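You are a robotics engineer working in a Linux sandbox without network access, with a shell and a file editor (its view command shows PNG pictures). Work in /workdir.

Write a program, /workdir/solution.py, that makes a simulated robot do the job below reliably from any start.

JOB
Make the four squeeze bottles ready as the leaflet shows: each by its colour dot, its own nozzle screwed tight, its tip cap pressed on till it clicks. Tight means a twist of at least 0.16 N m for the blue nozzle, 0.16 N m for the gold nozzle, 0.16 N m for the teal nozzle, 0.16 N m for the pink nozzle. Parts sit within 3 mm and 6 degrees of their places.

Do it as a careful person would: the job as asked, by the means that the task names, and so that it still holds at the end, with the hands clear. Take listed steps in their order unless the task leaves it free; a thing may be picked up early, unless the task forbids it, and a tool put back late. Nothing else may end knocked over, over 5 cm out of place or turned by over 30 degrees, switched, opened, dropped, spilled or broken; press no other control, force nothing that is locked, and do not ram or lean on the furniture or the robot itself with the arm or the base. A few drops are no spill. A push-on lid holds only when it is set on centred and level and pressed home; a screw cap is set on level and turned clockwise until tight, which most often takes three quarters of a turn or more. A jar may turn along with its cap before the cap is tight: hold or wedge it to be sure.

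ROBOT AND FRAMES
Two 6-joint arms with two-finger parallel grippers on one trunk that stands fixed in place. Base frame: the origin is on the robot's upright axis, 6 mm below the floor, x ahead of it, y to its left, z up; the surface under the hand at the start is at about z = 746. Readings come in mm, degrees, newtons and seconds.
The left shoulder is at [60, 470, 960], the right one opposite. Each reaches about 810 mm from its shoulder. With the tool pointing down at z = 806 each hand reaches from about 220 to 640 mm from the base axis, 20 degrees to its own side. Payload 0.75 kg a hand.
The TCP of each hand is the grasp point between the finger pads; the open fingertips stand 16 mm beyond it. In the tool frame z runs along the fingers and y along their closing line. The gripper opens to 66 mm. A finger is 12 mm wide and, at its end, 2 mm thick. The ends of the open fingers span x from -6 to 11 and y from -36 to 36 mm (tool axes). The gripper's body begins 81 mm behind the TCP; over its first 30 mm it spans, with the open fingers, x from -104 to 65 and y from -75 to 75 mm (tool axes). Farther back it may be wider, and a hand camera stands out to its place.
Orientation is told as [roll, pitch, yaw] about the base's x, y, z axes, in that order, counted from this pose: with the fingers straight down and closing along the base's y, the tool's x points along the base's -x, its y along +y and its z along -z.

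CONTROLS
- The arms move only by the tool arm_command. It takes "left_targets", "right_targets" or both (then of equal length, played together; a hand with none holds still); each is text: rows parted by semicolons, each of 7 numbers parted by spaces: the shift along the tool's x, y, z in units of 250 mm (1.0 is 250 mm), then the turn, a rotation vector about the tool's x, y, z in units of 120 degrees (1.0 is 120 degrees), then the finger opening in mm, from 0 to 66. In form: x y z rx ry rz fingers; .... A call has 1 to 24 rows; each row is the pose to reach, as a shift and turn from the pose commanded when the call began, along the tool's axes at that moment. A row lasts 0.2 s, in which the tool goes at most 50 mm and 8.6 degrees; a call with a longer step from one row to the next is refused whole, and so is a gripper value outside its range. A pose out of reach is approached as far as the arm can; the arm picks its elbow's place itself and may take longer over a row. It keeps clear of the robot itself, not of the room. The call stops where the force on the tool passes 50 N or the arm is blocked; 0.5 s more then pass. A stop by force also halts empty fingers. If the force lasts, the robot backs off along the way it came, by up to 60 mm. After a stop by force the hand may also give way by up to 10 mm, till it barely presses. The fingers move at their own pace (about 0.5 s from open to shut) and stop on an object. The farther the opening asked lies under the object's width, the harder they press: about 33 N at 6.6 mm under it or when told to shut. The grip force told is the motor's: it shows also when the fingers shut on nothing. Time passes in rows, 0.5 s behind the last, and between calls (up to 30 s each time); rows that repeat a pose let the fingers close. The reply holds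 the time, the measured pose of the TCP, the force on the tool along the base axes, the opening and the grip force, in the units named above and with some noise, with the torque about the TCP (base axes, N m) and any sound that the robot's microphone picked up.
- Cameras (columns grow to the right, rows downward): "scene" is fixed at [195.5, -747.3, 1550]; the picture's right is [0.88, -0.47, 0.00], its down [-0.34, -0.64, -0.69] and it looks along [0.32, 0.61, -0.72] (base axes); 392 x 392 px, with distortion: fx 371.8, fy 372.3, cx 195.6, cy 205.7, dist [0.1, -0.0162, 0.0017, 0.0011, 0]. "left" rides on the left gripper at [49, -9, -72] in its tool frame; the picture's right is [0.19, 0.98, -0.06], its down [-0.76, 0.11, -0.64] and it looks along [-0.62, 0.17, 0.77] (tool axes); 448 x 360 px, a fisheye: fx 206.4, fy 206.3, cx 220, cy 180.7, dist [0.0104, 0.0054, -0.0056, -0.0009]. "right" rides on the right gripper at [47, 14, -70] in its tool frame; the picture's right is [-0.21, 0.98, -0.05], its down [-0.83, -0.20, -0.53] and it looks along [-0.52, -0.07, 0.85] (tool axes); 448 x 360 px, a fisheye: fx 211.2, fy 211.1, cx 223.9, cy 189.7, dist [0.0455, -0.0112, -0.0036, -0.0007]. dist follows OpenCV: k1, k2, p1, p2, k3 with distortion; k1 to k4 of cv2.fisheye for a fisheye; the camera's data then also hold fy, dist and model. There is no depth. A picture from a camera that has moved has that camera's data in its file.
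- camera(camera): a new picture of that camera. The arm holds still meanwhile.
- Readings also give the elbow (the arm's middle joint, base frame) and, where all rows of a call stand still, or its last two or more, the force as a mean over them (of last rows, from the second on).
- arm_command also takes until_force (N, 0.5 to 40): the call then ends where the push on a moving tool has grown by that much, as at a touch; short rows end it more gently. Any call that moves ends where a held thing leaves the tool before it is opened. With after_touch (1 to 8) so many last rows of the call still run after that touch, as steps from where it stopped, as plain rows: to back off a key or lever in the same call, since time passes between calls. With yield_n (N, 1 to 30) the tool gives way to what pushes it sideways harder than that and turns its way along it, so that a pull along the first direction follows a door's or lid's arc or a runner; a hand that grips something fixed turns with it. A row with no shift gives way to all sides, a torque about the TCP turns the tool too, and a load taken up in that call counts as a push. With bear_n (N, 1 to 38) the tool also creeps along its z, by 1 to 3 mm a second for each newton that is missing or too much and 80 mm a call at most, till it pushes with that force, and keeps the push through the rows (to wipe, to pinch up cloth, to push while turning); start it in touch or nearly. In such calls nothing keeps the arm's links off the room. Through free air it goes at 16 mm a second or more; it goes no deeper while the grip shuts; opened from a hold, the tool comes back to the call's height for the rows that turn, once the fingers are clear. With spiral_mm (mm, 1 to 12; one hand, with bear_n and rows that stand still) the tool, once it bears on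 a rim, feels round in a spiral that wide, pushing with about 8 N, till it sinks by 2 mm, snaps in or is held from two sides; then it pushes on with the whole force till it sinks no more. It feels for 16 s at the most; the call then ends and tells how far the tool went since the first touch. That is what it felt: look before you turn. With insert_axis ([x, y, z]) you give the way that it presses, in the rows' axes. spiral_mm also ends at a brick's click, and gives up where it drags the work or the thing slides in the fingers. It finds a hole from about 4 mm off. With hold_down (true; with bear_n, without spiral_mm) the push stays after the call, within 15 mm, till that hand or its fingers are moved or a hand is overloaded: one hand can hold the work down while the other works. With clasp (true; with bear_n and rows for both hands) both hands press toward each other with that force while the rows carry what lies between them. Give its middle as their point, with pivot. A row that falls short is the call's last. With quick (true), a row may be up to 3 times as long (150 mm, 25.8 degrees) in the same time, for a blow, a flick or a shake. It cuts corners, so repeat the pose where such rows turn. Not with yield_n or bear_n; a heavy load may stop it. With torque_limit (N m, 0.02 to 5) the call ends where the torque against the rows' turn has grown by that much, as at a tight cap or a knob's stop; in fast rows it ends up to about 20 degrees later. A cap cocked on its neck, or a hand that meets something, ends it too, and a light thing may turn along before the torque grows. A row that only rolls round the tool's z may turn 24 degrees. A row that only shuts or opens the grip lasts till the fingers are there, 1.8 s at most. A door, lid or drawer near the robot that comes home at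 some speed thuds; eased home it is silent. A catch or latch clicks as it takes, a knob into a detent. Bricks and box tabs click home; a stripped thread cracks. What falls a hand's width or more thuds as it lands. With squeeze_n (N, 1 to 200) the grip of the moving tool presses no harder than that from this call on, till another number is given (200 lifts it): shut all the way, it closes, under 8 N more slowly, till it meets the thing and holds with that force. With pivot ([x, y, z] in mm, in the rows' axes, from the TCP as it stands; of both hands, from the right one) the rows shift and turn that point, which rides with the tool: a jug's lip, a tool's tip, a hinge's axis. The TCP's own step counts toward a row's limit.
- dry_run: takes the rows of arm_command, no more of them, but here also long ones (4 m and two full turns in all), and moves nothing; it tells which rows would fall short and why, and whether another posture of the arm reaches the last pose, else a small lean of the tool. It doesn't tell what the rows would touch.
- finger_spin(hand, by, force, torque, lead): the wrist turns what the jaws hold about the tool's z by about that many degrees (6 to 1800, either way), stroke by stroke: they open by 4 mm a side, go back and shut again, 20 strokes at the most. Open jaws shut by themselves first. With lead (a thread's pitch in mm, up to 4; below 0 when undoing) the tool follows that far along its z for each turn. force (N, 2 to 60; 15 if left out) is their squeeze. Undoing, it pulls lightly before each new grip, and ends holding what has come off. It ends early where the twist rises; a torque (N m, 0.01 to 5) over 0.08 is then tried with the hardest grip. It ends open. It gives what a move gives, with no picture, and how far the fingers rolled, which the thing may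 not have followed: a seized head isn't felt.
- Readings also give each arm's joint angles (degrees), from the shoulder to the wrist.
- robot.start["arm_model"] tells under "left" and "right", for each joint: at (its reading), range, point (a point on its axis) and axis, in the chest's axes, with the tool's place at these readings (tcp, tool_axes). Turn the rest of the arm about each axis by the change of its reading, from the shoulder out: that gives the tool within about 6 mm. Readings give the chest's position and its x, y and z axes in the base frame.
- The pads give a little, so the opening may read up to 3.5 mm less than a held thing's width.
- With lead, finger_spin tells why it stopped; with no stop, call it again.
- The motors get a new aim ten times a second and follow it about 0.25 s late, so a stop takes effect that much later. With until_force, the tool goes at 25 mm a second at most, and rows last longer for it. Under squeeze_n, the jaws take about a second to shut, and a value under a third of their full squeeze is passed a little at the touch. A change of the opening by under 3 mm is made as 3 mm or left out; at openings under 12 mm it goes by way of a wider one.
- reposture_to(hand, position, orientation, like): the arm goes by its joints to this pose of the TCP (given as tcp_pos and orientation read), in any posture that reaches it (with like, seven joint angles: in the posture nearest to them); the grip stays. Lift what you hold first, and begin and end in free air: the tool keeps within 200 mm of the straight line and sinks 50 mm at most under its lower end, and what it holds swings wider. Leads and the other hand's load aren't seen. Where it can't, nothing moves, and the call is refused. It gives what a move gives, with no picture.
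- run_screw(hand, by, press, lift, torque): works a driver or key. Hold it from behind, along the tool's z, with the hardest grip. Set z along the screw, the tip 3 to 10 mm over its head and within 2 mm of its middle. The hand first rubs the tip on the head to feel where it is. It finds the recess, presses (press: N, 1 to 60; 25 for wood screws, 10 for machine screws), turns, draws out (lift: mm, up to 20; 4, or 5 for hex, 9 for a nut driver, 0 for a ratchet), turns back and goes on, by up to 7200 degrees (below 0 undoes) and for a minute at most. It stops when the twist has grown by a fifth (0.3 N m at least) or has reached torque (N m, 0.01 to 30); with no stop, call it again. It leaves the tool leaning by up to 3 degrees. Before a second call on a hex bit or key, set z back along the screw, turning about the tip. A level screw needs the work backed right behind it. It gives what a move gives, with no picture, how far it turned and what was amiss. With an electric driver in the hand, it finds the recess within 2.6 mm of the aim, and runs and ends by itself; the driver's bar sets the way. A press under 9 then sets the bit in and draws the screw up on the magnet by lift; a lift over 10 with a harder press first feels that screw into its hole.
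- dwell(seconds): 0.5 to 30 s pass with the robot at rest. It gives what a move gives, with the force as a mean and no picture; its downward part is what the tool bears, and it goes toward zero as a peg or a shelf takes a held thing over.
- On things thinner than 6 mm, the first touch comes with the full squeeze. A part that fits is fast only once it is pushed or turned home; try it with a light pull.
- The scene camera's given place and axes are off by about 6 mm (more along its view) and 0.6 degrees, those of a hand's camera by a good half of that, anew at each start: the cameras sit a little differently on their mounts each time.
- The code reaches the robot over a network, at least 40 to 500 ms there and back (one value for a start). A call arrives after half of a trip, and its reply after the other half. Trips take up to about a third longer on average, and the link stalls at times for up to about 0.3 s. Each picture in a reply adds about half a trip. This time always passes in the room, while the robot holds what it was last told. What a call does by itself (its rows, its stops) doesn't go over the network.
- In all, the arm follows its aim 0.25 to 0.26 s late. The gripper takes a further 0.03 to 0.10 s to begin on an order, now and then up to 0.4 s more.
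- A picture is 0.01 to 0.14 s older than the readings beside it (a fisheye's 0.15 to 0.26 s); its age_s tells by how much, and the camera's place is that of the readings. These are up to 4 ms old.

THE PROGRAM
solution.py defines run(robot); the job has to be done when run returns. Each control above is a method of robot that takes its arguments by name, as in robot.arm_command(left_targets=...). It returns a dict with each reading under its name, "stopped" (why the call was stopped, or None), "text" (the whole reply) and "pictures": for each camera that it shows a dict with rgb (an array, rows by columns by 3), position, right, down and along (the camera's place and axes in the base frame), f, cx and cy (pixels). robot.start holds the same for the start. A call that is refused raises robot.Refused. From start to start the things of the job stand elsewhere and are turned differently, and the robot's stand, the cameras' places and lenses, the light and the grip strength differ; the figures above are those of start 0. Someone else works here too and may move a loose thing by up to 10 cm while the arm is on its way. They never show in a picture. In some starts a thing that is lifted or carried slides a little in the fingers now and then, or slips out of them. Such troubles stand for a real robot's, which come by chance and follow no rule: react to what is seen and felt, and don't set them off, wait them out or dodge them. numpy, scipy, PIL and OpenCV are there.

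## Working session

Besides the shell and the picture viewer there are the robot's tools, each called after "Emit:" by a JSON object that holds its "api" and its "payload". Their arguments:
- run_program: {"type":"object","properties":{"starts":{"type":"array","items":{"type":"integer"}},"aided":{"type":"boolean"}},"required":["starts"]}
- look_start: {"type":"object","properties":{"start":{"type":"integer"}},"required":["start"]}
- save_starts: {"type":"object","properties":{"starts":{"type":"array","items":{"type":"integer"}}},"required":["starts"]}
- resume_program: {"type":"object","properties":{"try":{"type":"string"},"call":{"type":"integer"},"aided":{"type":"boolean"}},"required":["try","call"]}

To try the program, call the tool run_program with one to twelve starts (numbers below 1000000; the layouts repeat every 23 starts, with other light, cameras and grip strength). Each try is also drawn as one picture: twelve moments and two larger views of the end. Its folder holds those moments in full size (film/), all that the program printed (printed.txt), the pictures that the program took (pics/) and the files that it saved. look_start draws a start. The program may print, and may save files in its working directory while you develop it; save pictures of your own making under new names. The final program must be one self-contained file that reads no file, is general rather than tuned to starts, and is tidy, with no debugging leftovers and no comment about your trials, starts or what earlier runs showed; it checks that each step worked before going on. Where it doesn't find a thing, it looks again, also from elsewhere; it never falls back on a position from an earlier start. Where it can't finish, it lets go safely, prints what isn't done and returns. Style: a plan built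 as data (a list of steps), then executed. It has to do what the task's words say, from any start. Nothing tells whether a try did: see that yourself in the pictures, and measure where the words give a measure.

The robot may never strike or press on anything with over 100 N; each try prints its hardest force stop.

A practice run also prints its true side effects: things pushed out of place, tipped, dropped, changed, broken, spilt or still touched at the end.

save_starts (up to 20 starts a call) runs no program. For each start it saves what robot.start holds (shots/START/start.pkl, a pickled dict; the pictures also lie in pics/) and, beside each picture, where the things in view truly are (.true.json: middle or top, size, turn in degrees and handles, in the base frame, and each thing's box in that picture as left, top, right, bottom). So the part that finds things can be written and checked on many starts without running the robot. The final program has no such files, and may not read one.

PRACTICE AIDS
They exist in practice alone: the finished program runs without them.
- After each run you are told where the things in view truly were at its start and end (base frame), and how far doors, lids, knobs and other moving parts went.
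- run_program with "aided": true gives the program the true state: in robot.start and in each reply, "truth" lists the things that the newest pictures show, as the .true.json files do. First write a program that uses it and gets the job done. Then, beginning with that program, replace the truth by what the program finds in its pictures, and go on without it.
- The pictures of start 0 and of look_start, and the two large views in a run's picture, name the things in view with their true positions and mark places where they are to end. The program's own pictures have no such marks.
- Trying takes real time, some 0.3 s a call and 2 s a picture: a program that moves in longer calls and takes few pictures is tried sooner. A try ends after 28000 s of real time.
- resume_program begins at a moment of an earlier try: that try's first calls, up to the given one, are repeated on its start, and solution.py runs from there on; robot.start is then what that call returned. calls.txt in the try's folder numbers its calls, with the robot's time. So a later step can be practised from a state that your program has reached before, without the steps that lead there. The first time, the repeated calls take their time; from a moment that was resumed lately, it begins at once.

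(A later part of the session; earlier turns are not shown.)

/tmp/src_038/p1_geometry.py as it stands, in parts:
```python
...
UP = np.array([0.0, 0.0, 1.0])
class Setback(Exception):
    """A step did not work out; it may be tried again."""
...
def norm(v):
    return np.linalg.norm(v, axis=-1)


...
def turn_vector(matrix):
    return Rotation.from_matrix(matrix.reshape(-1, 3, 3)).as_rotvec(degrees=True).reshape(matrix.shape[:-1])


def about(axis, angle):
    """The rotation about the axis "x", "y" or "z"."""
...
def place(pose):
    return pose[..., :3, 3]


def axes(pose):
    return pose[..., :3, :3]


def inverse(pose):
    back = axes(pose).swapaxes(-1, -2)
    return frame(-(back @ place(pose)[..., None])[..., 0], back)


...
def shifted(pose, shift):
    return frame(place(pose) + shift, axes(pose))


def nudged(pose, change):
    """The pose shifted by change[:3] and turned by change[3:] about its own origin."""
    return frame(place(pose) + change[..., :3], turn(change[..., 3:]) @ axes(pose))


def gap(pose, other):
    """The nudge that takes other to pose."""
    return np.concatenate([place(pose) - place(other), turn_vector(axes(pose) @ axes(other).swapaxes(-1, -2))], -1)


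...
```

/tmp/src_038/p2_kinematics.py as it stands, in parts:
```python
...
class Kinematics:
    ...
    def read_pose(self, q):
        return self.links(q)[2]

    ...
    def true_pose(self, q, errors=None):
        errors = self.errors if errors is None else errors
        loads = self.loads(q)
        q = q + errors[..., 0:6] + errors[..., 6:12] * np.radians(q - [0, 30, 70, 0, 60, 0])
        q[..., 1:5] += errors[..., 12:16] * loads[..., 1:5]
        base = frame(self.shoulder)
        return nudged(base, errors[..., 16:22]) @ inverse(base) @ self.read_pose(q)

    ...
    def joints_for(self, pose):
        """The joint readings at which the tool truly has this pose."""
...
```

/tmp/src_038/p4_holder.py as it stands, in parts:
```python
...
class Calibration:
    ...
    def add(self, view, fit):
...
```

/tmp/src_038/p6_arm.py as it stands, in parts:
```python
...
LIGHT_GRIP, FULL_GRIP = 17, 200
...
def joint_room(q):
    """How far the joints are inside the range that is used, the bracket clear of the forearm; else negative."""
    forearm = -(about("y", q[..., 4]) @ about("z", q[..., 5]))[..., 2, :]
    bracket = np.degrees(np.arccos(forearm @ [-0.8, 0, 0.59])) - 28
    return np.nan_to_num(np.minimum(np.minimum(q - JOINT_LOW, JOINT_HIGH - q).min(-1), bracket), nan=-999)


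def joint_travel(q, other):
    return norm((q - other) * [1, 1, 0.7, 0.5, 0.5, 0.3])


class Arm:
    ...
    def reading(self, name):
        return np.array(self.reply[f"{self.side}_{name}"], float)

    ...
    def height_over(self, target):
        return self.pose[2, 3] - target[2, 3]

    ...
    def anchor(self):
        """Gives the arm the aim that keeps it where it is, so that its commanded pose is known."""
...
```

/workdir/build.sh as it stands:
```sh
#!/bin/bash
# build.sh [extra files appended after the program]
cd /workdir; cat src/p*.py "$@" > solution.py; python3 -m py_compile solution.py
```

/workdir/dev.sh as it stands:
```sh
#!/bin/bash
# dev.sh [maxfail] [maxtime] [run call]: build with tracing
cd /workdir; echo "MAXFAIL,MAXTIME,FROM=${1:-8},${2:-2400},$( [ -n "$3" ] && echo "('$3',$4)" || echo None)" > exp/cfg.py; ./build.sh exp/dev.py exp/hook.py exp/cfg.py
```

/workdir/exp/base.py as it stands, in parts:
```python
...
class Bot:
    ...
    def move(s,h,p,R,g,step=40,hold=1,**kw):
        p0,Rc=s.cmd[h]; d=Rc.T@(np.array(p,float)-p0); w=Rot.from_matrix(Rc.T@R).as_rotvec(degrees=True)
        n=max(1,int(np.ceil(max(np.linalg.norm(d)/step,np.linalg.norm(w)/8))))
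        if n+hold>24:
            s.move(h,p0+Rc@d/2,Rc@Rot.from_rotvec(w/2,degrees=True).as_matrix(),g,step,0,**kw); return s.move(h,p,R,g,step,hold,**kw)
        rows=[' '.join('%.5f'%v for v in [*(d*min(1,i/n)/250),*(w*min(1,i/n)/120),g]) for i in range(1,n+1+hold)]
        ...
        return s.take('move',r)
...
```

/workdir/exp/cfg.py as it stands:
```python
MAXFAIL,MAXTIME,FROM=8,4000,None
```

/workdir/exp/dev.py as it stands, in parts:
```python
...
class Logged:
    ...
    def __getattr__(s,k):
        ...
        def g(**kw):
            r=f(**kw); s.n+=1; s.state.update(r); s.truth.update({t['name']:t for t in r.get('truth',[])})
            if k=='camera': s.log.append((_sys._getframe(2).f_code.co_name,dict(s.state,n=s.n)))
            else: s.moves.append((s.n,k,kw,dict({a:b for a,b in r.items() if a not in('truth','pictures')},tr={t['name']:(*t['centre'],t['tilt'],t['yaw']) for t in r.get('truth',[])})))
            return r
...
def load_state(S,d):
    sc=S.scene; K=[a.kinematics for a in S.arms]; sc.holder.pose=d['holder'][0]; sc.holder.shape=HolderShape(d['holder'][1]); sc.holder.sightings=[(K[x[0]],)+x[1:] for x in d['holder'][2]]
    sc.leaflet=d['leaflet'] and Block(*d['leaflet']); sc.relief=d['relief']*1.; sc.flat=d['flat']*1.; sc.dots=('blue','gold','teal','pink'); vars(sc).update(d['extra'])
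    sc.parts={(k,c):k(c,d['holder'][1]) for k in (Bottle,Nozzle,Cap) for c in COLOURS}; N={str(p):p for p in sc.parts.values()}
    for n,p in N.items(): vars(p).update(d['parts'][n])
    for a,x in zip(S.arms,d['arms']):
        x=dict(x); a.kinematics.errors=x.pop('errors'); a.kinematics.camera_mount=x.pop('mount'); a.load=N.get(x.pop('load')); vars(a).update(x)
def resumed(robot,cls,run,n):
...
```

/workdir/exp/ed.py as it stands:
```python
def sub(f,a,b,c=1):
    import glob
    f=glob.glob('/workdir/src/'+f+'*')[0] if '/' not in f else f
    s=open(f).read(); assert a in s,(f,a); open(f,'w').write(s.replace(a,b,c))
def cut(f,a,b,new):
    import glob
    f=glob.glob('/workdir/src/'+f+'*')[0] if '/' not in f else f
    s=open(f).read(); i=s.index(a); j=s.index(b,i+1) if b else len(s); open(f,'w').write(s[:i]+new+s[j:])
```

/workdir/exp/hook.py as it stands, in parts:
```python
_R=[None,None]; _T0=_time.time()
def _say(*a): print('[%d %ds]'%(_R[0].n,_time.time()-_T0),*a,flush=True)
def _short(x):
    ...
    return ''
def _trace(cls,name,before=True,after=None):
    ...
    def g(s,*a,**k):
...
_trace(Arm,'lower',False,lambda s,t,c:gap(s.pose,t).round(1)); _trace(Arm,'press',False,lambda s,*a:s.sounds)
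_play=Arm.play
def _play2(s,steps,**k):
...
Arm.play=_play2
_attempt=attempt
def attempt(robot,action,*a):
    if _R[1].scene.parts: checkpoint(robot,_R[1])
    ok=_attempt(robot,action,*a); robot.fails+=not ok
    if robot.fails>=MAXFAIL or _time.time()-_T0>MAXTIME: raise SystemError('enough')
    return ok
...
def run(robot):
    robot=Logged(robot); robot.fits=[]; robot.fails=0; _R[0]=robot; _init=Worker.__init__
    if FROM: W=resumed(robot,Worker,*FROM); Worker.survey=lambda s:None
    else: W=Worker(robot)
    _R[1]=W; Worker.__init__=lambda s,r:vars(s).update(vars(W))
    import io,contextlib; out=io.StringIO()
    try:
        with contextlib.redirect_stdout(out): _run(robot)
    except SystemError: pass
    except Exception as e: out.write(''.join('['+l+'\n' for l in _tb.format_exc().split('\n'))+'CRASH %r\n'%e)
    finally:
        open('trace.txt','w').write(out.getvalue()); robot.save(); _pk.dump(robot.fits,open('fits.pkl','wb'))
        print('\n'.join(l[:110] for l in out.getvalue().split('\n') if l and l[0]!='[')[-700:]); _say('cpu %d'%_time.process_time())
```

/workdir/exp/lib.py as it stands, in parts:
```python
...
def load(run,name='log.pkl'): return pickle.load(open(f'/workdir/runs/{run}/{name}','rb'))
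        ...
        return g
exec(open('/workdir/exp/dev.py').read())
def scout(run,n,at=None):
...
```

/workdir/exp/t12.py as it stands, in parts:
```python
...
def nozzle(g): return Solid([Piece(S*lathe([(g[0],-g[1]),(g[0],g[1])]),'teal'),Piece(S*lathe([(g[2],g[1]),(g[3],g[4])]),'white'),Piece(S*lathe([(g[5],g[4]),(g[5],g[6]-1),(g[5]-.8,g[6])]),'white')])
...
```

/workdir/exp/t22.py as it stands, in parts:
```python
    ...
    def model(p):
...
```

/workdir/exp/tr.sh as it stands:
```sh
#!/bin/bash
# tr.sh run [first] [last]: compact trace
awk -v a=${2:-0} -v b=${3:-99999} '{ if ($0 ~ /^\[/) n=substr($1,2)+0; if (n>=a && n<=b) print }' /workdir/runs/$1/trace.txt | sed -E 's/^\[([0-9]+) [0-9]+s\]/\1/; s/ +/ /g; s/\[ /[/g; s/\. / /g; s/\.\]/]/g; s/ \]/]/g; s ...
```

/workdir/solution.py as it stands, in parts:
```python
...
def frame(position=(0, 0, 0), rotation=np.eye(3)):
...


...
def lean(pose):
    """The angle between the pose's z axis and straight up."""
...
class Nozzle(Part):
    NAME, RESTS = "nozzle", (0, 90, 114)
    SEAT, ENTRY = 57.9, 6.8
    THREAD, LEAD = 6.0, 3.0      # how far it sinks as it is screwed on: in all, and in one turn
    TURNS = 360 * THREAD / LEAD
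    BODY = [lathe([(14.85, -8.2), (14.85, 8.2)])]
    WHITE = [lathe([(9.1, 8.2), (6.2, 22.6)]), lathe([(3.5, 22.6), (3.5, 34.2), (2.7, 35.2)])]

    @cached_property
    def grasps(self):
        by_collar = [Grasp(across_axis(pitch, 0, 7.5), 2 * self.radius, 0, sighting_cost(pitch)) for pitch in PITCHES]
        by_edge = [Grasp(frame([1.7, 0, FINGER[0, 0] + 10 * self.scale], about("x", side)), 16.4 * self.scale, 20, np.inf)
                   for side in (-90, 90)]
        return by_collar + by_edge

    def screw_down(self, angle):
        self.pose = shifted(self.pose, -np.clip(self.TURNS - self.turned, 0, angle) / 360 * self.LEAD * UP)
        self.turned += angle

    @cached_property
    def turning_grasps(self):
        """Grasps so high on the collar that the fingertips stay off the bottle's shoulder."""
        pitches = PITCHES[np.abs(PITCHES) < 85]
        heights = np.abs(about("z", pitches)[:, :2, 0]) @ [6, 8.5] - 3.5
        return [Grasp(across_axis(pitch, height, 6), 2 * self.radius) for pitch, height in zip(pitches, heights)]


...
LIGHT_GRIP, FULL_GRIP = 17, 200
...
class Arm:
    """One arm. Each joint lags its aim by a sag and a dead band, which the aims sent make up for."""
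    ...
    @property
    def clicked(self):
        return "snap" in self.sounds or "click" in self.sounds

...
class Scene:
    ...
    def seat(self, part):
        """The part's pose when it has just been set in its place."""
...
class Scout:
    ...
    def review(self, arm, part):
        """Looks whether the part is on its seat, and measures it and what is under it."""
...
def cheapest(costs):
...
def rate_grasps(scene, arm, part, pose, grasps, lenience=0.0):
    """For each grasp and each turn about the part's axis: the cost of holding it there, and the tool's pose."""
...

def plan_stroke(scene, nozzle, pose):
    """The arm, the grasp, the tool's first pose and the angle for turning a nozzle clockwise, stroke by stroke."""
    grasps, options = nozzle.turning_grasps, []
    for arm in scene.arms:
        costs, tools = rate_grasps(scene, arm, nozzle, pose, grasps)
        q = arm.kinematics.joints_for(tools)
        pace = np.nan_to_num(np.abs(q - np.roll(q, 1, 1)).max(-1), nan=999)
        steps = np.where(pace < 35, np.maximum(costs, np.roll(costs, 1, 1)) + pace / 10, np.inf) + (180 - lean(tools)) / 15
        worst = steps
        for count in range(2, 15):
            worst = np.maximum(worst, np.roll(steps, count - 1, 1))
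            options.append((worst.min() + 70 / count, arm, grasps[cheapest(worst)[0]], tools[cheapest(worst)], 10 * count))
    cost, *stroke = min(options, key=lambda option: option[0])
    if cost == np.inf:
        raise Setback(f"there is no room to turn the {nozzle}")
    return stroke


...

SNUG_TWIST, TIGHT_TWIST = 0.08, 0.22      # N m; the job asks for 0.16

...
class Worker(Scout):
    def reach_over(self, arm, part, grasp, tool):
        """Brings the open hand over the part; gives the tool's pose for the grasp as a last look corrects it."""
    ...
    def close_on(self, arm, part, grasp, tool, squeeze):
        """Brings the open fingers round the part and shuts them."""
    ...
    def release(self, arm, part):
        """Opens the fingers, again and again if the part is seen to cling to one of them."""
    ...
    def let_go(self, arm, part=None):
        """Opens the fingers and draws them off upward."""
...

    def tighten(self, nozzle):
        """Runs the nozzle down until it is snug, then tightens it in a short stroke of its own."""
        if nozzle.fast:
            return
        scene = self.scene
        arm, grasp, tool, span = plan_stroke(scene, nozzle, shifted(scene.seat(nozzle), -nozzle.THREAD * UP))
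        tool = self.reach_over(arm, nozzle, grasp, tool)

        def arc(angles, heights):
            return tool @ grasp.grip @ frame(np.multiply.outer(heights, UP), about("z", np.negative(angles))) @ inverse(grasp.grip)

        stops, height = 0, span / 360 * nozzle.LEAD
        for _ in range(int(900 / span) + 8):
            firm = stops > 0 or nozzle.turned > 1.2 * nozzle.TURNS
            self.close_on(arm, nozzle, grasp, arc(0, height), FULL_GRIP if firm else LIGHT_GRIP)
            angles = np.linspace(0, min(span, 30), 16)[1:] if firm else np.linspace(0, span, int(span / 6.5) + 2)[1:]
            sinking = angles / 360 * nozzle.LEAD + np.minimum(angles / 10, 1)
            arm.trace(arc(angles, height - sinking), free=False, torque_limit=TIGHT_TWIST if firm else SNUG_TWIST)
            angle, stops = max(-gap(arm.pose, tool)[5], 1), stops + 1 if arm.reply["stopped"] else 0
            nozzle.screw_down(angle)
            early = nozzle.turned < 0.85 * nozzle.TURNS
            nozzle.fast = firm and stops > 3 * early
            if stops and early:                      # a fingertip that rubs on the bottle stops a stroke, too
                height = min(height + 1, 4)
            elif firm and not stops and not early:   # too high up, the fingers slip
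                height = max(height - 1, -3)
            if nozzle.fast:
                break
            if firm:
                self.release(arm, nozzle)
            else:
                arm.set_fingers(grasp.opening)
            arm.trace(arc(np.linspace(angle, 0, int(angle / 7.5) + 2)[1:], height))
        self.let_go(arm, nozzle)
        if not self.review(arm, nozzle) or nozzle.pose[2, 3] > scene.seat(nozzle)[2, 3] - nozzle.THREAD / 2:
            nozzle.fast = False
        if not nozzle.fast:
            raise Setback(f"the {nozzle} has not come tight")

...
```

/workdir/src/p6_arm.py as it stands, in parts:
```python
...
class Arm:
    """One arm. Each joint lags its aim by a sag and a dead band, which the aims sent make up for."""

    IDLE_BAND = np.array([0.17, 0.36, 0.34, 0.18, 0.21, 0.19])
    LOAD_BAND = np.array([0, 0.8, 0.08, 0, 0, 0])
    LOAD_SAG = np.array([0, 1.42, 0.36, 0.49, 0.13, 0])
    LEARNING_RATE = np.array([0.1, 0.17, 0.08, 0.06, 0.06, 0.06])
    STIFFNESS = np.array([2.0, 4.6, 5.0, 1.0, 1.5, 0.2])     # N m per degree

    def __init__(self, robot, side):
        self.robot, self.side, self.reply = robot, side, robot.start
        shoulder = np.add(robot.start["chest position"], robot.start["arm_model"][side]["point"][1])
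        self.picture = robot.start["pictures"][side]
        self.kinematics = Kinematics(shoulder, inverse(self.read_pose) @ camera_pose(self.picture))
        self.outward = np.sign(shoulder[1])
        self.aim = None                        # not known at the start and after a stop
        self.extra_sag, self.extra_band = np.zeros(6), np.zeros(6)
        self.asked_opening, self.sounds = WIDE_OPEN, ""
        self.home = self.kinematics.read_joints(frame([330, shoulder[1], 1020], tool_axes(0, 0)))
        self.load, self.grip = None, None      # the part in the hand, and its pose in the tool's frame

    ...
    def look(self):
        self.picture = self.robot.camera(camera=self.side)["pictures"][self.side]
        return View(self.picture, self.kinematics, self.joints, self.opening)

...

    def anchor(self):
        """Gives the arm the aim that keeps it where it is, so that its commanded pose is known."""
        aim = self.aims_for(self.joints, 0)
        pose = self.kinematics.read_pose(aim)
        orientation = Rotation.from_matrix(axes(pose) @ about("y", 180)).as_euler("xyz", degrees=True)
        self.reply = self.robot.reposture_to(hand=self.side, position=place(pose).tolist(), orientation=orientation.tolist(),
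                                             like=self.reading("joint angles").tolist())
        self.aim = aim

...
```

```bash
cd /workdir && python3 -c "
import pickle
d=pickle.load(open('shots/0/start.pkl','rb')); print(d['arm_model']['left']['range'], d['arm_model']['left']['at'], d['arm_model']['right']['range'])
M=pickle.load(open('runs/038_start2/moves.pkl','rb')); print([ (m[3].keys(), m[3]['text']) for m in M if m[1]=='reposture_to'][1])
"; head -12 runs/038_start2/calls.txt | cut -c1-150; tail -1 runs/038_start2/calls.txt | cut -c1-100; tail -2 runs/038_start2/trace.txt; cat > /tmp/e.py <<'EOF'
exec(open('/workdir/exp/ed.py').read())
sub('p6','''    LEARNING_RATE = np.array([0.1, 0.17, 0.08, 0.06, 0.06, 0.06])
''','''    LEARNING_RATE = 0.3
''')
sub('p6','''        shoulder = np.add(robot.start["chest position"], robot.start["arm_model"][side]["point"][1])
''','''        model = robot.start["arm_model"][side]
        shoulder = np.add(robot.start["chest position"], model["point"][1])
        self.stops = np.delete(model["range"], 2, 0).T + [[0.5], [-0.5]]     # the third of the listed joints is fixed
''')
sub('p6','''        self.aim = None                        # not known at the start and after a stop
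''','''        self.aim = self.joints
''')
sub('p6','''        self.picture = self.robot.camera(camera=self.side)["pictures"][self.side]
''','''        reply = self.robot.camera(camera=self.side)
        self.picture = reply["pictures"][self.side]
        self.sounds += str(reply.get("heard") or "")
''')
cut('p6','    def anchor(self):',None,'''    def take_reply(self, reply):
        self.reply = reply
        self.sounds += str(reply.get("heard") or "")
        if reply["stopped"]:
            self.aim = self.joints
            raise Setback(reply["stopped"])

    def between(self, waypoints, shift, angle):
        """Rows of joints from the first waypoint through the others, in which the tool takes steps up to that long."""
        rows = []
        for a, b in zip(waypoints, waypoints[1:]):
            poses = self.kinematics.read_pose(np.linspace(a, b, 21))
            change = gap(poses[1:], poses[:-1])
            rows.append(np.linspace(a, b, int(20 * max(norm(change[:, :3]).max() / shift, norm(change[:, 3:]).max() / angle)) + 2)[1:])
        return np.vstack(rows)

    def play(self, aims, **options):
        """Goes through the aims in rows, which count from the last aim and end a millimetre or two astray."""
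        aims = self.between([self.aim, *aims], 48, 8.3)
        for batch in np.split(aims, range(24, len(aims), 24)):
            steps = inverse(self.kinematics.read_pose(self.aim)) @ self.kinematics.read_pose(batch)
            rows = np.c_[place(steps) / 250, turn_vector(axes(steps)) / 120, np.full(len(steps), self.asked_opening)]
            targets = "; ".join(" ".join(f"{number:.6f}" for number in row) for row in rows)
            self.aim = batch[-1]
            self.take_reply(self.robot.arm_command(**{f"{self.side}_targets": targets}, **options))

    def aim_at(self, aim):
        """Gives the joints an aim near where they are, exactly."""
        aim = np.clip(aim, *self.stops)
        pose = self.kinematics.read_pose(aim)
        orientation = Rotation.from_matrix(axes(pose) @ about("y", 180)).as_euler("xyz", degrees=True)
        try:
            reply = self.robot.reposture_to(hand=self.side, position=place(pose).tolist(), orientation=orientation.tolist(),
                                            like=self.reading("joint angles").tolist())
        except self.robot.Refused:
            return self.play([aim])
        self.aim = aim
        self.take_reply(reply)

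    def aims_for(self, q, ways):
        """The aims that bring the joints to q, each coming from below (1), from above (-1) or standing there (0)."""
        loads = self.kinematics.loads(q)
        return q + ways * (self.IDLE_BAND + self.LOAD_BAND * np.abs(loads) + self.extra_band) - self.LOAD_SAG * loads - self.extra_sag

    def swing(self, waypoints):
        """Goes by the joints through the waypoints, slowing down at the end."""
        waypoints = np.vstack([self.joints, *waypoints])
        waypoints = waypoints[np.r_[True, True, joint_travel(waypoints[2:], waypoints[1:-1]) > 0]]
        path = np.vstack([self.joints, self.between(waypoints, *((30, 5) if self.load else (42, 7)))])
        path = np.insert(path, -1, (path[-2] + 2 * path[-1]) / 3, 0)
        self.ease_off()
        self.play(self.aims_for(path[1:], np.clip(np.diff(path, axis=0) / 0.06, -1, 1)))

    def step(self, target, free=True):
        """A short, exact move. Through free air it also updates sag and dead band."""
        q = self.kinematics.joints_for(target)
        if joint_room(q) < -8 or np.abs(q - self.joints).max() > 150:
            raise Setback(f"the {self.side} arm cannot reach there")
        ways = np.clip((q - self.joints) / 0.04, -1, 1)
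        self.aim_at(self.aims_for(q, ways))
        if free:
            miss = self.LEARNING_RATE * np.clip(self.joints - q, -0.6, 0.6)
            self.extra_sag = np.clip(self.extra_sag + miss, -0.6, 0.6)
            self.extra_band = np.clip(self.extra_band - miss * ways, -0.9 * self.IDLE_BAND, 1.5 * self.IDLE_BAND)

    def trace(self, poses, leeway=0.7, free=True):
        """Follows closely spaced poses in steps, each as long as keeps the tool within the leeway of them."""
        path = self.kinematics.joints_for(poses)
        if joint_room(path).min() < -8 or np.abs(np.diff(np.vstack([self.joints, path]), axis=0)).max() > 40:
            raise Setback(f"the {self.side} arm cannot reach there")
        start = 0
        for end in range(2, len(poses)):
            straight = self.kinematics.true_pose(np.linspace(path[start], path[end], end - start + 1))
            if norm(place(straight) - place(poses[start:end + 1])).max() > leeway:
                start = end - 1
                self.step(poses[start], free)
        self.step(poses[-1], free)

    def slide(self, target, free=True):
        """Goes straight to the target."""
        self.trace(nudged(self.pose, np.linspace(0, 1, 13)[:, None] * gap(target, self.pose)), free=free)

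    def settle(self, target, tolerance=0.6):
        """Homes in on the target."""
        for attempt in range(5):
            change = gap(target, self.pose)
            if norm(change[:3]) < tolerance + 0.15 * attempt and norm(change[3:]) < 1.0:
                return
            self.slide(target)

    def lower(self, target, contact):
        """Goes down on the target in steps, expecting to touch from that height on; gives the height reached."""
        steps = np.arange(0, self.height_over(target), 4) if contact == np.inf else contact + np.array([7, 2.5, -0.5, -3.5, -7, -12, -20, -30])
        for height in np.unique(np.maximum(steps, 0))[::-1]:
            self.slide(shifted(target, height * UP), free=height > contact)
            if height < contact and self.height_over(target) > height + 2.5:
                break
        return self.height_over(target)

    def press(self, forces, done):
        """Pushes straight down with one force after the other until done, then eases off; tells whether it is done."""
        line, trim = self.pose, 0
        levers = (self.kinematics.read_pose(self.joints + 0.01 * np.eye(6)) - self.read_pose)[:, 2, 3] / np.radians(10)
        for force in forces:
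            if done():
                break
            on_line = self.kinematics.joints_for(shifted(line, self.height_over(line) * UP))
            trim += 0.7 * (on_line - self.joints)
            self.aim_at(self.aims_for(on_line, -np.clip(levers / 0.03, -1, 1)) + trim - force * levers / self.STIFFNESS)
        self.ease_off()
        return done()

    def ease_off(self):
        """Gives the arm the aim that just keeps it where it is."""
        self.aim_at(self.aims_for(self.joints, 0))

    def twist(self, samples=1):
        """The torque that the joints feel against a clockwise turn, their own friction included."""
        readings = [self.reading("ft_torque")[2]]
        while len(readings) < samples:
            self.take_reply(self.robot.dwell(seconds=0.5))
            readings.append(self.reading("ft_torque")[2])
        return np.mean(readings)

    def set_fingers(self, opening, squeeze=FULL_GRIP):
        self.asked_opening = opening
        self.play([self.aim] * 2, squeeze_n=squeeze)


''')
EOF
python3 /tmp/e.py; grep -n "tighten\|mount" runs/038_start16/trace.txt | head -20; grep -n "tighten\|mount" runs/038_start2/trace.txt | head -20
```

```text
[[-175.0, 175.0], [-104.0, 70.0], [0.0, 0.0], [2.0, 178.0], [-175.0, 175.0], [-105.0, 126.0], [-175.0, 175.0]] [64.42, 39.85, 0.0, 42.93, 0.09, 98.13, 64.33] [[-175.0, 175.0], [-104.0, 70.0], [0.0, 0.0], [2.0, 178.0], [-175.0, 175.0], [-105.0, 126.0], [-175.0, 175.0]]
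(dict_keys(['stopped', 'text', 't', 'left_tcp_pos', 'left_orientation', 'left_contact_force', 'left_ft_torque', 'left_grip_width', 'left_finger_force', 'left_joint angles', 'left_elbow', 'right_tcp_pos', 'right_orientation', 'right_contact_force', 'right_ft_torque', 'right_grip_width', 'right_finger_force', 'right_joint angles', 'right_elbow', 'chest position', 'chest axes', 'tr']), 't: 3.3\nleft_tcp_pos: [353.6, -3.1, 953.3]\nleft_orientation: [0.9, 0.5, 0.0]\nleft_contact_force: [4.4, -6.4, 1.3]\nleft_ft_torque: [0.08, 0.08, 0.0]\nleft_grip_width: 65.9\nleft_finger_force: 0.0\nleft_joint angles: [58.2, 48.0, 0.0, 35.1, 0.0, 98.0, 58.1]\nleft_elbow: [199.1, 247.0, 1117.0]\nright_tcp_pos: [329.6, -469.7, 1017.6]\nright_orientation: [-0.2, 0.1, -0.1]\nright_contact_force: [4.7, 0.4, -0.9]\nright_ft_torque: [0.07, -0.24, -0.03]\nright_grip_width: 65.9\nright_finger_force: 0.0\nright_joint angles: [0.2, -16.1, 0.0, 115.2, -0.2, 81.0, 0.3]\nright_elbow: [34.1, -470.0, 1264.9]\nchest position: [-0.1, 0.0, 959.9]\nchest axes: [[1.0, 0.0, 0.0], [0.0, 1.0, 0.0], [0.0, 0.0, 1.0]]')
1 0.8 s reposture_to
2 2.5 s arm_command
3 3.3 s reposture_to
4 8.4 s arm_command
5 8.5 s camera
6 10.5 s arm_command
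7 10.5 s camera
8 12.3 s arm_command
9 12.4 s camera
10 13.9 s arm_command
11 14.0 s camera
12 19.1 s arm_command
1211 2078.4 s arm_command
[1208 1538s]    review -> 1 ('[-1  0  1] l0/0', True, 0, array([1.2, 1. , 0.2]))
All four bottles are ready.
2:[114 164s] mount pink bottle
22:[154 218s] mount teal bottle
42:[192 265s] mount gold bottle
62:[229 309s] mount blue bottle
82:[267 350s] mount pink nozzle
133:[354 466s] tighten pink nozzle
174:[489 624s] mount teal nozzle
279:[610 754s] tighten teal nozzle
338:[803 965s] mount gold nozzle
367:[852 1057s] mount gold nozzle
388:[888 1104s] tighten gold nozzle
426:[1003 1279s] mount gold nozzle
427:[1003 1279s] tighten gold nozzle
447:[1049 1327s] mount blue nozzle
473:[1104 1430s] mount blue nozzle
494:[1144 1480s] tighten blue nozzle
530:[1226 1622s] mount pink tip cap
565:[1381 1829s] mount pink tip cap
2:[113 139s] mount teal bottle
35:[182 232s] mount pink bottle
55:[222 279s] mount gold bottle
88:[294 356s] mount blue bottle
121:[363 446s] mount teal nozzle
142:[399 492s] tighten teal nozzle
172:[479 600s] mount pink nozzle
193:[516 641s] tighten pink nozzle
259:[666 842s] mount pink nozzle
260:[666 842s] tighten pink nozzle
280:[717 894s] mount gold nozzle
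301:[760 940s] tighten gold nozzle
329:[837 1051s] mount blue nozzle
350:[875 1097s] tighten blue nozzle
377:[949 1218s] mount blue nozzle
378:[949 1218s] tighten blue nozzle
395:[983 1257s] mount blue nozzle
396:[983 1257s] tighten blue nozzle
409:[1011 1285s] mount teal tip cap
431:[1054 1341s] mount pink tip cap
```

```bash
cd /workdir && cat > /tmp/e.py <<'EOF'
exec(open('/workdir/exp/ed.py').read())
cut('p9','def plan_stroke',None,'''class Stroke:
    """The best arc along which a hand can turn a seated nozzle clockwise, again and again."""

    def __init__(self, scene, nozzle):
        grasps, options = nozzle.turning_grasps, []
        for arm in scene.arms:
            costs, tools = rate_grasps(scene, arm, nozzle, shifted(scene.seat(nozzle), -nozzle.THREAD * UP), grasps)
            q = arm.kinematics.joints_for(tools)
            pace = np.nan_to_num(np.abs(q - np.roll(q, 1, 1)).max(-1), nan=999)
            steps = np.where(pace < 35, np.maximum(costs, np.roll(costs, 1, 1)) + pace / 10, np.inf) + (180 - lean(tools)) / 15
            worst = steps
            for count in range(2, 15):
                worst = np.maximum(worst, np.roll(steps, count - 1, 1))
                options.append((worst.min() + 70 / count, arm, grasps[cheapest(worst)[0]], tools[cheapest(worst)], 10 * count))
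        cost, self.arm, self.grasp, self.tool, self.span = min(options, key=lambda option: option[0])
        if cost == np.inf:
            raise Setback(f"there is no room to turn the {nozzle}")
        self.nozzle, self.angle, self.idle = nozzle, 0, None

    def pose(self, angle, push=0.0):
        """The tool's pose that far into the stroke. It follows the thread, and aims lower by the push."""
        height = self.nozzle.grip_height + (self.span - angle) / 360 * self.nozzle.LEAD - push
        return self.tool @ self.grasp.grip @ frame(np.multiply.outer(height, UP), about("z", np.negative(angle))) @ inverse(self.grasp.grip)

    def move_to(self, angle, push=0.0, leeway=0.8):
        self.arm.trace(self.pose(np.linspace(self.angle, angle, int(abs(angle - self.angle) / 3) + 2), push), leeway, free=push == 0)
        self.angle = angle

    def go_back(self):
        self.move_to(0, leeway=1.8)

    def rehearse(self):
        """Goes through the stroke with open fingers, to learn what the joints' friction reads as."""
        self.idle = []
        for angle in np.linspace(0, self.span, max(self.span // 12, 5) + 1)[1:]:
            self.move_to(angle)
            self.idle.append((angle, self.arm.twist(3 if angle < 40 else 1)))
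        self.go_back()

    def twist(self, samples):
        angles, idle = np.transpose(self.idle)
        return self.arm.twist(samples) - np.average(idle, weights=np.exp(-((angles - self.angle) / 12) ** 2))

    def turn(self, step, end, push, limit):
        """Turns the held nozzle step by step; tells whether the twist has reached the limit."""
        for angle in np.linspace(0, end, int(np.ceil(end / step)) + 1)[1:]:
            self.nozzle.screw_down(angle - self.angle)
            self.move_to(angle, push)
            if self.twist(1) > limit - 0.02 and self.twist(4) > limit:
                return True
        return False


''')
sub('pa','SNUG_TWIST, TIGHT_TWIST = 0.08, 0.22 ','SNUG_TWIST, TIGHT_TWIST = 0.11, 0.25 ')
cut('pa','    def tighten','    def click','''    def tighten(self, nozzle):
        """Runs the nozzle down until it is snug, then tightens it in a short stroke of its own."""
        if nozzle.fast:
            return
        stroke = Stroke(self.scene, nozzle)
        arm, stops = stroke.arm, 0
        stroke.tool = self.reach_over(arm, nozzle, stroke.grasp, stroke.tool)
        arm.slide(stroke.pose(0))
        stroke.rehearse()
        for _ in range(900 // stroke.span + 8):
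            firm = stops > 0 or nozzle.turned > 1.2 * nozzle.TURNS
            self.close_on(arm, nozzle, stroke.grasp, stroke.pose(0), FULL_GRIP if firm else LIGHT_GRIP)
            if firm:     # the push keeps the holder from turning along
                stopped = stroke.turn(4, min(stroke.span, 36), 3, TIGHT_TWIST)
            else:
                stopped = stroke.turn(35 if nozzle.turned + stroke.span < 0.75 * nozzle.TURNS else 12, stroke.span, 1, SNUG_TWIST)
            stops, early = stops + 1 if stopped else 0, nozzle.turned < 0.75 * nozzle.TURNS
            nozzle.fast = firm and stops > 3 * early
            slipping = firm and not stopped and (nozzle.turned > 1.2 * nozzle.TURNS or stroke.twist(4) > SNUG_TWIST)
            # Too low down, a fingertip rubs on the bottle and stops the stroke early; too high up, the fingers slip.
            nozzle.grip_height = np.clip(nozzle.grip_height + (stopped and early) - 1.5 * slipping, -4, 3)
            if nozzle.fast or slipping:
                break
            if firm:
                self.release(arm, nozzle)
            else:
                arm.set_fingers(stroke.grasp.opening)
            stroke.go_back()
        self.let_go(arm, nozzle)
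        if not (self.review(arm, nozzle) and nozzle.fast):
            raise Setback(f"the {nozzle} has not come tight")

''')
sub('p5','''    TURNS = 360 * THREAD / LEAD
''','''    TURNS = 360 * THREAD / LEAD
    grip_height = 0.0            # how much higher than usual it is gripped for turning
''')
sub('/workdir/exp/dev.py',"a.load=N.get(x.pop('load')); vars(a).update(x)","a.load=N.get(x.pop('load')); vars(a).update(x); a.aim=a.joints if a.aim is None else a.aim")
cut('/workdir/exp/hook.py','_play=Arm.play','_attempt=attempt','''_take=Arm.take_reply
def _take2(s,r):
    if r.get('heard'): _say('     HEARD',r['heard'],r[s.side+'_contact_force'])
    _take(s,r)
Arm.take_reply=_take2
_tw=Stroke.twist; _TW=[]
def _tw2(s,n): t=_tw(s,n); _TW.append('%d:%d%s'%(s.angle,100*t,'!'*(n>1))); return t
Stroke.twist=_tw2
def _twl(s,*a):
    t=_R[0].truth; o=' '.join(_TW)+' turned %d'%s.nozzle.turned; _TW.clear(); c=s.nozzle.colour
    if 'squeeze bottle holder' in t: o+=' true %d holder %s %.1f'%(t[c+' nozzle']['yaw']-t[c+' squeeze bottle']['yaw'],np.round(t['squeeze bottle holder']['centre'][:2],1),t['squeeze bottle holder']['yaw'])
    return o
_trace(Stroke,'turn',False,_twl); _trace(Stroke,'rehearse',False,lambda s:(_short(s.arm),_short(s.grasp),s.span,' '.join('%d'%(100*t) for a,t in s.idle)))
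''')
sub('/workdir/exp/hook.py',"if robot.fails>=MAXFAIL or","robot.acts+=1\n    if robot.fails>=MAXFAIL or robot.acts>=MAXACTS or")
sub('/workdir/exp/hook.py',"robot.fails=0;","robot.fails=robot.acts=0;")
sub('/workdir/exp/dev.py',"""            r=f(**kw); s.n+=1;""","""            try: r=f(**kw)
            except s.Refused as e: print('[%d] REFUSED'%s.n,k,str(e)[:150]); raise
            s.n+=1;""")
open('/workdir/dev.sh','w').write('''#!/bin/bash
# dev.sh [maxfail] [maxtime] [run call [maxacts]]: build with tracing
cd /workdir; echo "MAXFAIL,MAXTIME,FROM,MAXACTS=${1:-8},${2:-2400},$( [ -n "$3" ] && echo "('$3',$4)" || echo None),${5:-999}" > exp/cfg.py; ./build.sh exp/dev.py exp/hook.py exp/cfg.py
''')
EOF
python3 /tmp/e.py; ./dev.sh 2 2000 038_start16 354 1; python3 -c "import ast;ast.parse(open('solution.py').read())"
```

```text
(no output)
```

Emit:
{"api": "resume_program", "payload": {"try": "038_start16", "call": 354, "aided": true}}

```text
start 16: the program ran to its end; ended at 606 s after 0 calls; force stops 0; side effects: none; picture: runs/040_start16/film.png
truly, at the start (base frame, mm): squeeze bottle holder middle [542.0, 33.0, 750.0], turned -34.0 degrees; blue squeeze bottle middle [718.0, 371.0, 787.0], turned 73.0 degrees; gold squeeze bottle middle [506.0, 312.0, 787.0], turned 122.0 degrees; teal squeeze bottle middle [607.0, 273.0, 787.0], turned 87.0 degrees; pink squeeze bottle middle [532.0, 377.0, 787.0], turned -88.0 degrees; blue nozzle middle [563.0, -206.0, 755.0], turned -135.0 degrees; gold nozzle middle [550.0, -287.0, 755.0], turned 89.0 degrees; teal nozzle middle [482.0, -206.0, 755.0], turned 117.0 degrees; pink nozzle middle [638.0, -207.0, 755.0], turned -47.0 degrees; blue tip cap middle [369.0, -236.0,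 747.0], turned -144.0 degrees; gold tip cap middle [399.0, -173.0, 747.0], turned -151.0 degrees; teal tip cap middle [447.0, -59.0, 738.0], turned 65.0 degrees; pink tip cap middle [274.0, -101.0, 738.0], turned 119.0 degrees; nozzle board middle [501.0, -241.0, 736.0], turned -112.0 degrees
truly, at the end (base frame, mm): squeeze bottle holder middle [542.0, 31.0, 750.0], turned -34.0 degrees; blue squeeze bottle middle [468.0, 91.0, 789.0], turned 56.0 degrees; gold squeeze bottle middle [520.0, 55.0, 789.0], turned 57.0 degrees; teal squeeze bottle middle [572.0, 20.0, 789.0], turned 146.0 degrees; pink squeeze bottle middle [624.0, -14.0, 789.0], turned -34.0 degrees; blue nozzle middle [564.0, -205.0, 755.0], turned 135.0 degrees; gold nozzle middle [554.0, -286.0, 755.0], turned 0.0 degrees; teal nozzle middle [486.0, -204.0, 755.0], turned 27.0 degrees; pink nozzle middle [624.0, -14.0, 849.0], turned -105.0 degrees; blue tip cap middle [370.0, -237.0, 747.0], turned -53.0 degrees; gold tip cap middle [400.0, -173.0, 747.0], turned -61.0 degrees; teal tip cap middle [447.0, -59.0, 738.0], turned 65.0 degrees; pink tip cap middle [274.0, -101.0, 738.0], turned 119.0 degrees; nozzle board middle [503.0, -240.0, 736.0], turned -112.0 degrees; bottle rack leaflet middle [844.0, 7.0, 859.0], turned -103.0 degrees; bottle board middle [628.0, 301.0, 736.0], turned -105.0 degrees

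[354 301s] cpu 0
```

```bash
cd /workdir && sed -i 's/robot.acts>=MAXACTS/robot.acts>MAXACTS/' exp/hook.py; ./dev.sh 2 2000 038_start16 354 1
```

```text
(no output)
```

Emit:
{"api": "resume_program", "payload": {"try": "038_start16", "call": 354, "aided": true}}

```text
start 16: the program ran to its end; ended at 606 s after 0 calls; force stops 0; side effects: none; picture: runs/041_start16/film.png
truly, at the start (base frame, mm): squeeze bottle holder middle [542.0, 33.0, 750.0], turned -34.0 degrees; blue squeeze bottle middle [718.0, 371.0, 787.0], turned 73.0 degrees; gold squeeze bottle middle [506.0, 312.0, 787.0], turned 122.0 degrees; teal squeeze bottle middle [607.0, 273.0, 787.0], turned 87.0 degrees; pink squeeze bottle middle [532.0, 377.0, 787.0], turned -88.0 degrees; blue nozzle middle [563.0, -206.0, 755.0], turned -135.0 degrees; gold nozzle middle [550.0, -287.0, 755.0], turned 89.0 degrees; teal nozzle middle [482.0, -206.0, 755.0], turned 117.0 degrees; pink nozzle middle [638.0, -207.0, 755.0], turned -47.0 degrees; blue tip cap middle [369.0, -236.0, 747.0], turned -144.0 degrees; gold tip cap middle [399.0, -173.0, 747.0], turned -151.0 degrees; teal tip cap middle [447.0, -59.0, 738.0], turned 65.0 degrees; pink tip cap middle [274.0, -101.0, 738.0], turned 119.0 degrees; nozzle board middle [501.0, -241.0, 736.0], turned -112.0 degrees
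truly, at the end (base frame, mm): squeeze bottle holder middle [542.0, 31.0, 750.0], turned -34.0 degrees; blue squeeze bottle middle [468.0, 91.0, 789.0], turned 56.0 degrees; gold squeeze bottle middle [520.0, 55.0, 789.0], turned 57.0 degrees; teal squeeze bottle middle [572.0, 20.0, 789.0], turned 146.0 degrees; pink squeeze bottle middle [624.0, -14.0, 789.0], turned -34.0 degrees; blue nozzle middle [564.0, -205.0, 755.0], turned 135.0 degrees; gold nozzle middle [554.0, -286.0, 755.0], turned 0.0 degrees; teal nozzle middle [486.0, -204.0, 755.0], turned 27.0 degrees; pink nozzle middle [624.0, -14.0, 849.0], turned -105.0 degrees; blue tip cap middle [370.0, -237.0, 747.0], turned -53.0 degrees; gold tip cap middle [400.0, -173.0, 747.0], turned -61.0 degrees; teal tip cap middle [447.0, -59.0, 738.0], turned 65.0 degrees; pink tip cap middle [274.0, -101.0, 738.0], turned 119.0 degrees; nozzle board middle [503.0, -240.0, 736.0], turned -112.0 degrees; bottle rack leaflet middle [844.0, 7.0, 859.0], turned -103.0 degrees; bottle board middle [628.0, 301.0, 736.0], turned -105.0 degrees

[354 0s] cpu 0
```

```bash
cd /workdir && exp/tr.sh 041_start16
```

```text
354 mount pink bottle
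```

```bash
cd /workdir && python3 - <<'EOF'
exec(open('/workdir/exp/ed.py').read())
sub('/workdir/exp/hook.py',"ok=_attempt(robot,action,*a);","n=robot.n; ok=_attempt(robot,action,*a);")
sub('/workdir/exp/hook.py',"robot.acts+=1","robot.acts+=robot.n>n")
sub('/workdir/exp/hook.py',"robot.acts>MAXACTS","robot.acts>=MAXACTS")
EOF
./dev.sh 2 2000 038_start16 354 1
```

```text
(no output)
```

Emit:
{"api": "resume_program", "payload": {"try": "038_start16", "call": 354, "aided": true}}

```text
start 16: the program ran to its end; ended at 933 s after 291 calls; force stops 0; side effects: none; picture: runs/042_start16/film.png
truly, at the start (base frame, mm): squeeze bottle holder middle [542.0, 33.0, 750.0], turned -34.0 degrees; blue squeeze bottle middle [718.0, 371.0, 787.0], turned 73.0 degrees; gold squeeze bottle middle [506.0, 312.0, 787.0], turned 122.0 degrees; teal squeeze bottle middle [607.0, 273.0, 787.0], turned 87.0 degrees; pink squeeze bottle middle [532.0, 377.0, 787.0], turned -88.0 degrees; blue nozzle middle [563.0, -206.0, 755.0], turned -135.0 degrees; gold nozzle middle [550.0, -287.0, 755.0], turned 89.0 degrees; teal nozzle middle [482.0, -206.0, 755.0], turned 117.0 degrees; pink nozzle middle [638.0, -207.0, 755.0], turned -47.0 degrees; blue tip cap middle [369.0, -236.0, 747.0], turned -144.0 degrees; gold tip cap middle [399.0, -173.0, 747.0], turned -151.0 degrees; teal tip cap middle [447.0, -59.0, 738.0], turned 65.0 degrees; pink tip cap middle [274.0, -101.0, 738.0], turned 119.0 degrees; nozzle board middle [501.0, -241.0, 736.0], turned -112.0 degrees
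truly, at the end (base frame, mm): squeeze bottle holder middle [546.0, 34.0, 750.0], turned -33.0 degrees; blue squeeze bottle middle [472.0, 93.0, 789.0], turned 57.0 degrees; gold squeeze bottle middle [524.0, 57.0, 789.0], turned 57.0 degrees; teal squeeze bottle middle [576.0, 23.0, 789.0], turned 147.0 degrees; pink squeeze bottle middle [629.0, -12.0, 789.0], turned -36.0 degrees; blue nozzle middle [564.0, -205.0, 755.0], turned 135.0 degrees; gold nozzle middle [554.0, -286.0, 755.0], turned 0.0 degrees; teal nozzle middle [486.0, -204.0, 755.0], turned 27.0 degrees; pink nozzle middle [629.0, -12.0, 844.0], turned -50.0 degrees; blue tip cap middle [370.0, -237.0, 747.0], turned -53.0 degrees; gold tip cap middle [400.0, -173.0, 747.0], turned -61.0 degrees; teal tip cap middle [447.0, -59.0, 738.0], turned 65.0 degrees; pink tip cap middle [274.0, -101.0, 738.0], turned 119.0 degrees; nozzle board middle [503.0, -240.0, 736.0], turned -112.0 degrees; bottle rack leaflet middle [844.0, 7.0, 859.0], turned -103.0 degrees; bottle board middle [628.0, 301.0, 736.0], turned -105.0 degrees

[645 260s] cpu 1
```

```bash
cd /workdir && exp/tr.sh 042_start16
```

```text
354 mount pink bottle
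354 mount teal bottle
354 mount gold bottle
354 mount blue bottle
354 mount pink nozzle
354 tighten pink nozzle
359 fit track_stack q0.46/105 [-0.5 -0.6 -1]
382 rehearse -> ('R', 'pitch50/w28', 50, '12 1 9 9 15')
383 close_on -> w-1.3 [-0.3 0 -0.5 0 0.3 0.3]
392 turn -> 0 25:-2 50:5 turned 50 true -118 holder [542 32] -34.0
401 close_on -> w-0.8 [0.3 -0.5 -0.2 0.1 0.6 -0.1]
410 turn -> 0 25:-2 50:1 turned 100 true 192 holder [543 32] -34.0
418 close_on -> w-0.8 [0.2 0.3 0 0.2 0 0.4]
427 turn -> 0 25:-7 50:4 turned 150 true 143 holder [543 32] -34.0
435 close_on -> w-1.1 [0.1 0.3 0.4 0.1 0.3 0.5]
444 turn -> 0 25:-5 50:5 turned 200 true 93 holder [543 32] -33.0
452 close_on -> w-0.8 [0 0.3 0 0 0.1 0.6]
461 turn -> 0 25:-2 50:4 turned 250 true 42 holder [544 32] -33.0
469 close_on -> w-0.8 [-0.2 -0.1 -0.3 0.2 0.3 0.5]
478 turn -> 0 25:-3 50:3 turned 300 true -8 holder [544 32] -33.0
491 close_on -> w-1.3 [0.7 0.8 4 0.2 -0.5 0.1]
500 turn -> 0 25:-3 50:0 turned 350 true -57 holder [544 32] -33.0
508 close_on -> w-0.8 [-0.2 0.2 0 0.2 0.3 0.4]
517 turn -> 0 25:-2 50:2 turned 400 true -107 holder [545 32] -33.0
525 close_on -> w-0.8 [0.6 0.6 0.1 0.7 0 0.1]
534 turn -> 0 25:1 50:1 turned 450 true 203 holder [545 32] -33.0
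542 close_on -> w-1.1 [0.5 -0.2 -0.5 0.2 0 0.3]
551 turn -> 0 25:0 50:0 turned 500 true 153 holder [545 32] -33.0
559 close_on -> w-0.8 [0.8 0.3 0.8 0.4 0.1 0.2]
569 turn -> 0 10:4 20:-5 30:3 40:4 50:5 turned 550 true 105 holder [545 32] -33.0
577 close_on -> w-1.1 [0.1 -0.2 -0.1 0.1 0.1 0.3]
587 turn -> 0 10:6 20:-3 30:-1 40:7 50:4 turned 600 true 56 holder [545 32] -33.0
597 close_on -> w-1.1 [0.7 -0.2 -0.1 0.1 -0.1 -0.2]
607 turn -> 0 10:4 20:-6 30:1 40:1 50:6 turned 650 true 7 holder [545 32] -33.0
615 close_on -> w-0.8 [0.4 -0.4 -0.2 0.2 0.3 0.2]
624 turn -> 1 10:8 20:5 30:14 30:13! turned 680 true -14 holder [546 33] -33.0
630 close_on -> w-1.6 [0 0.2 0.3 0 0.1 0.4]
634 turn -> 1 4:37 4:29! turned 684 true -14 holder [546 34] -33.0
637 fit release q0.28/101 [1.5 -1.4 -0.1 7.4 -6 0.4]
637 fit release q0.20/95 [-0.9 0.2 -1.3 5.5 2.6 -0.2]
637 fit release q0.18/90 [-0.4 -0.1 -1.1 -0.8 -5.3 -0.1]
645 fit track_holder q0.44/40 [1.9 -1.3 0.3 0 0 -0.2]
645 fit track_stack q0.55/224 [5.6 3.2 0.5 0.1 0.2 -4.6]
645 fit review q0.76/137 [0 -0.2 1 0 0 -0.1]
645 review -> 1 ('[4 2 0] l0/0', np.True_, 684, ([-2.8, -1.3, -6.5]))
```

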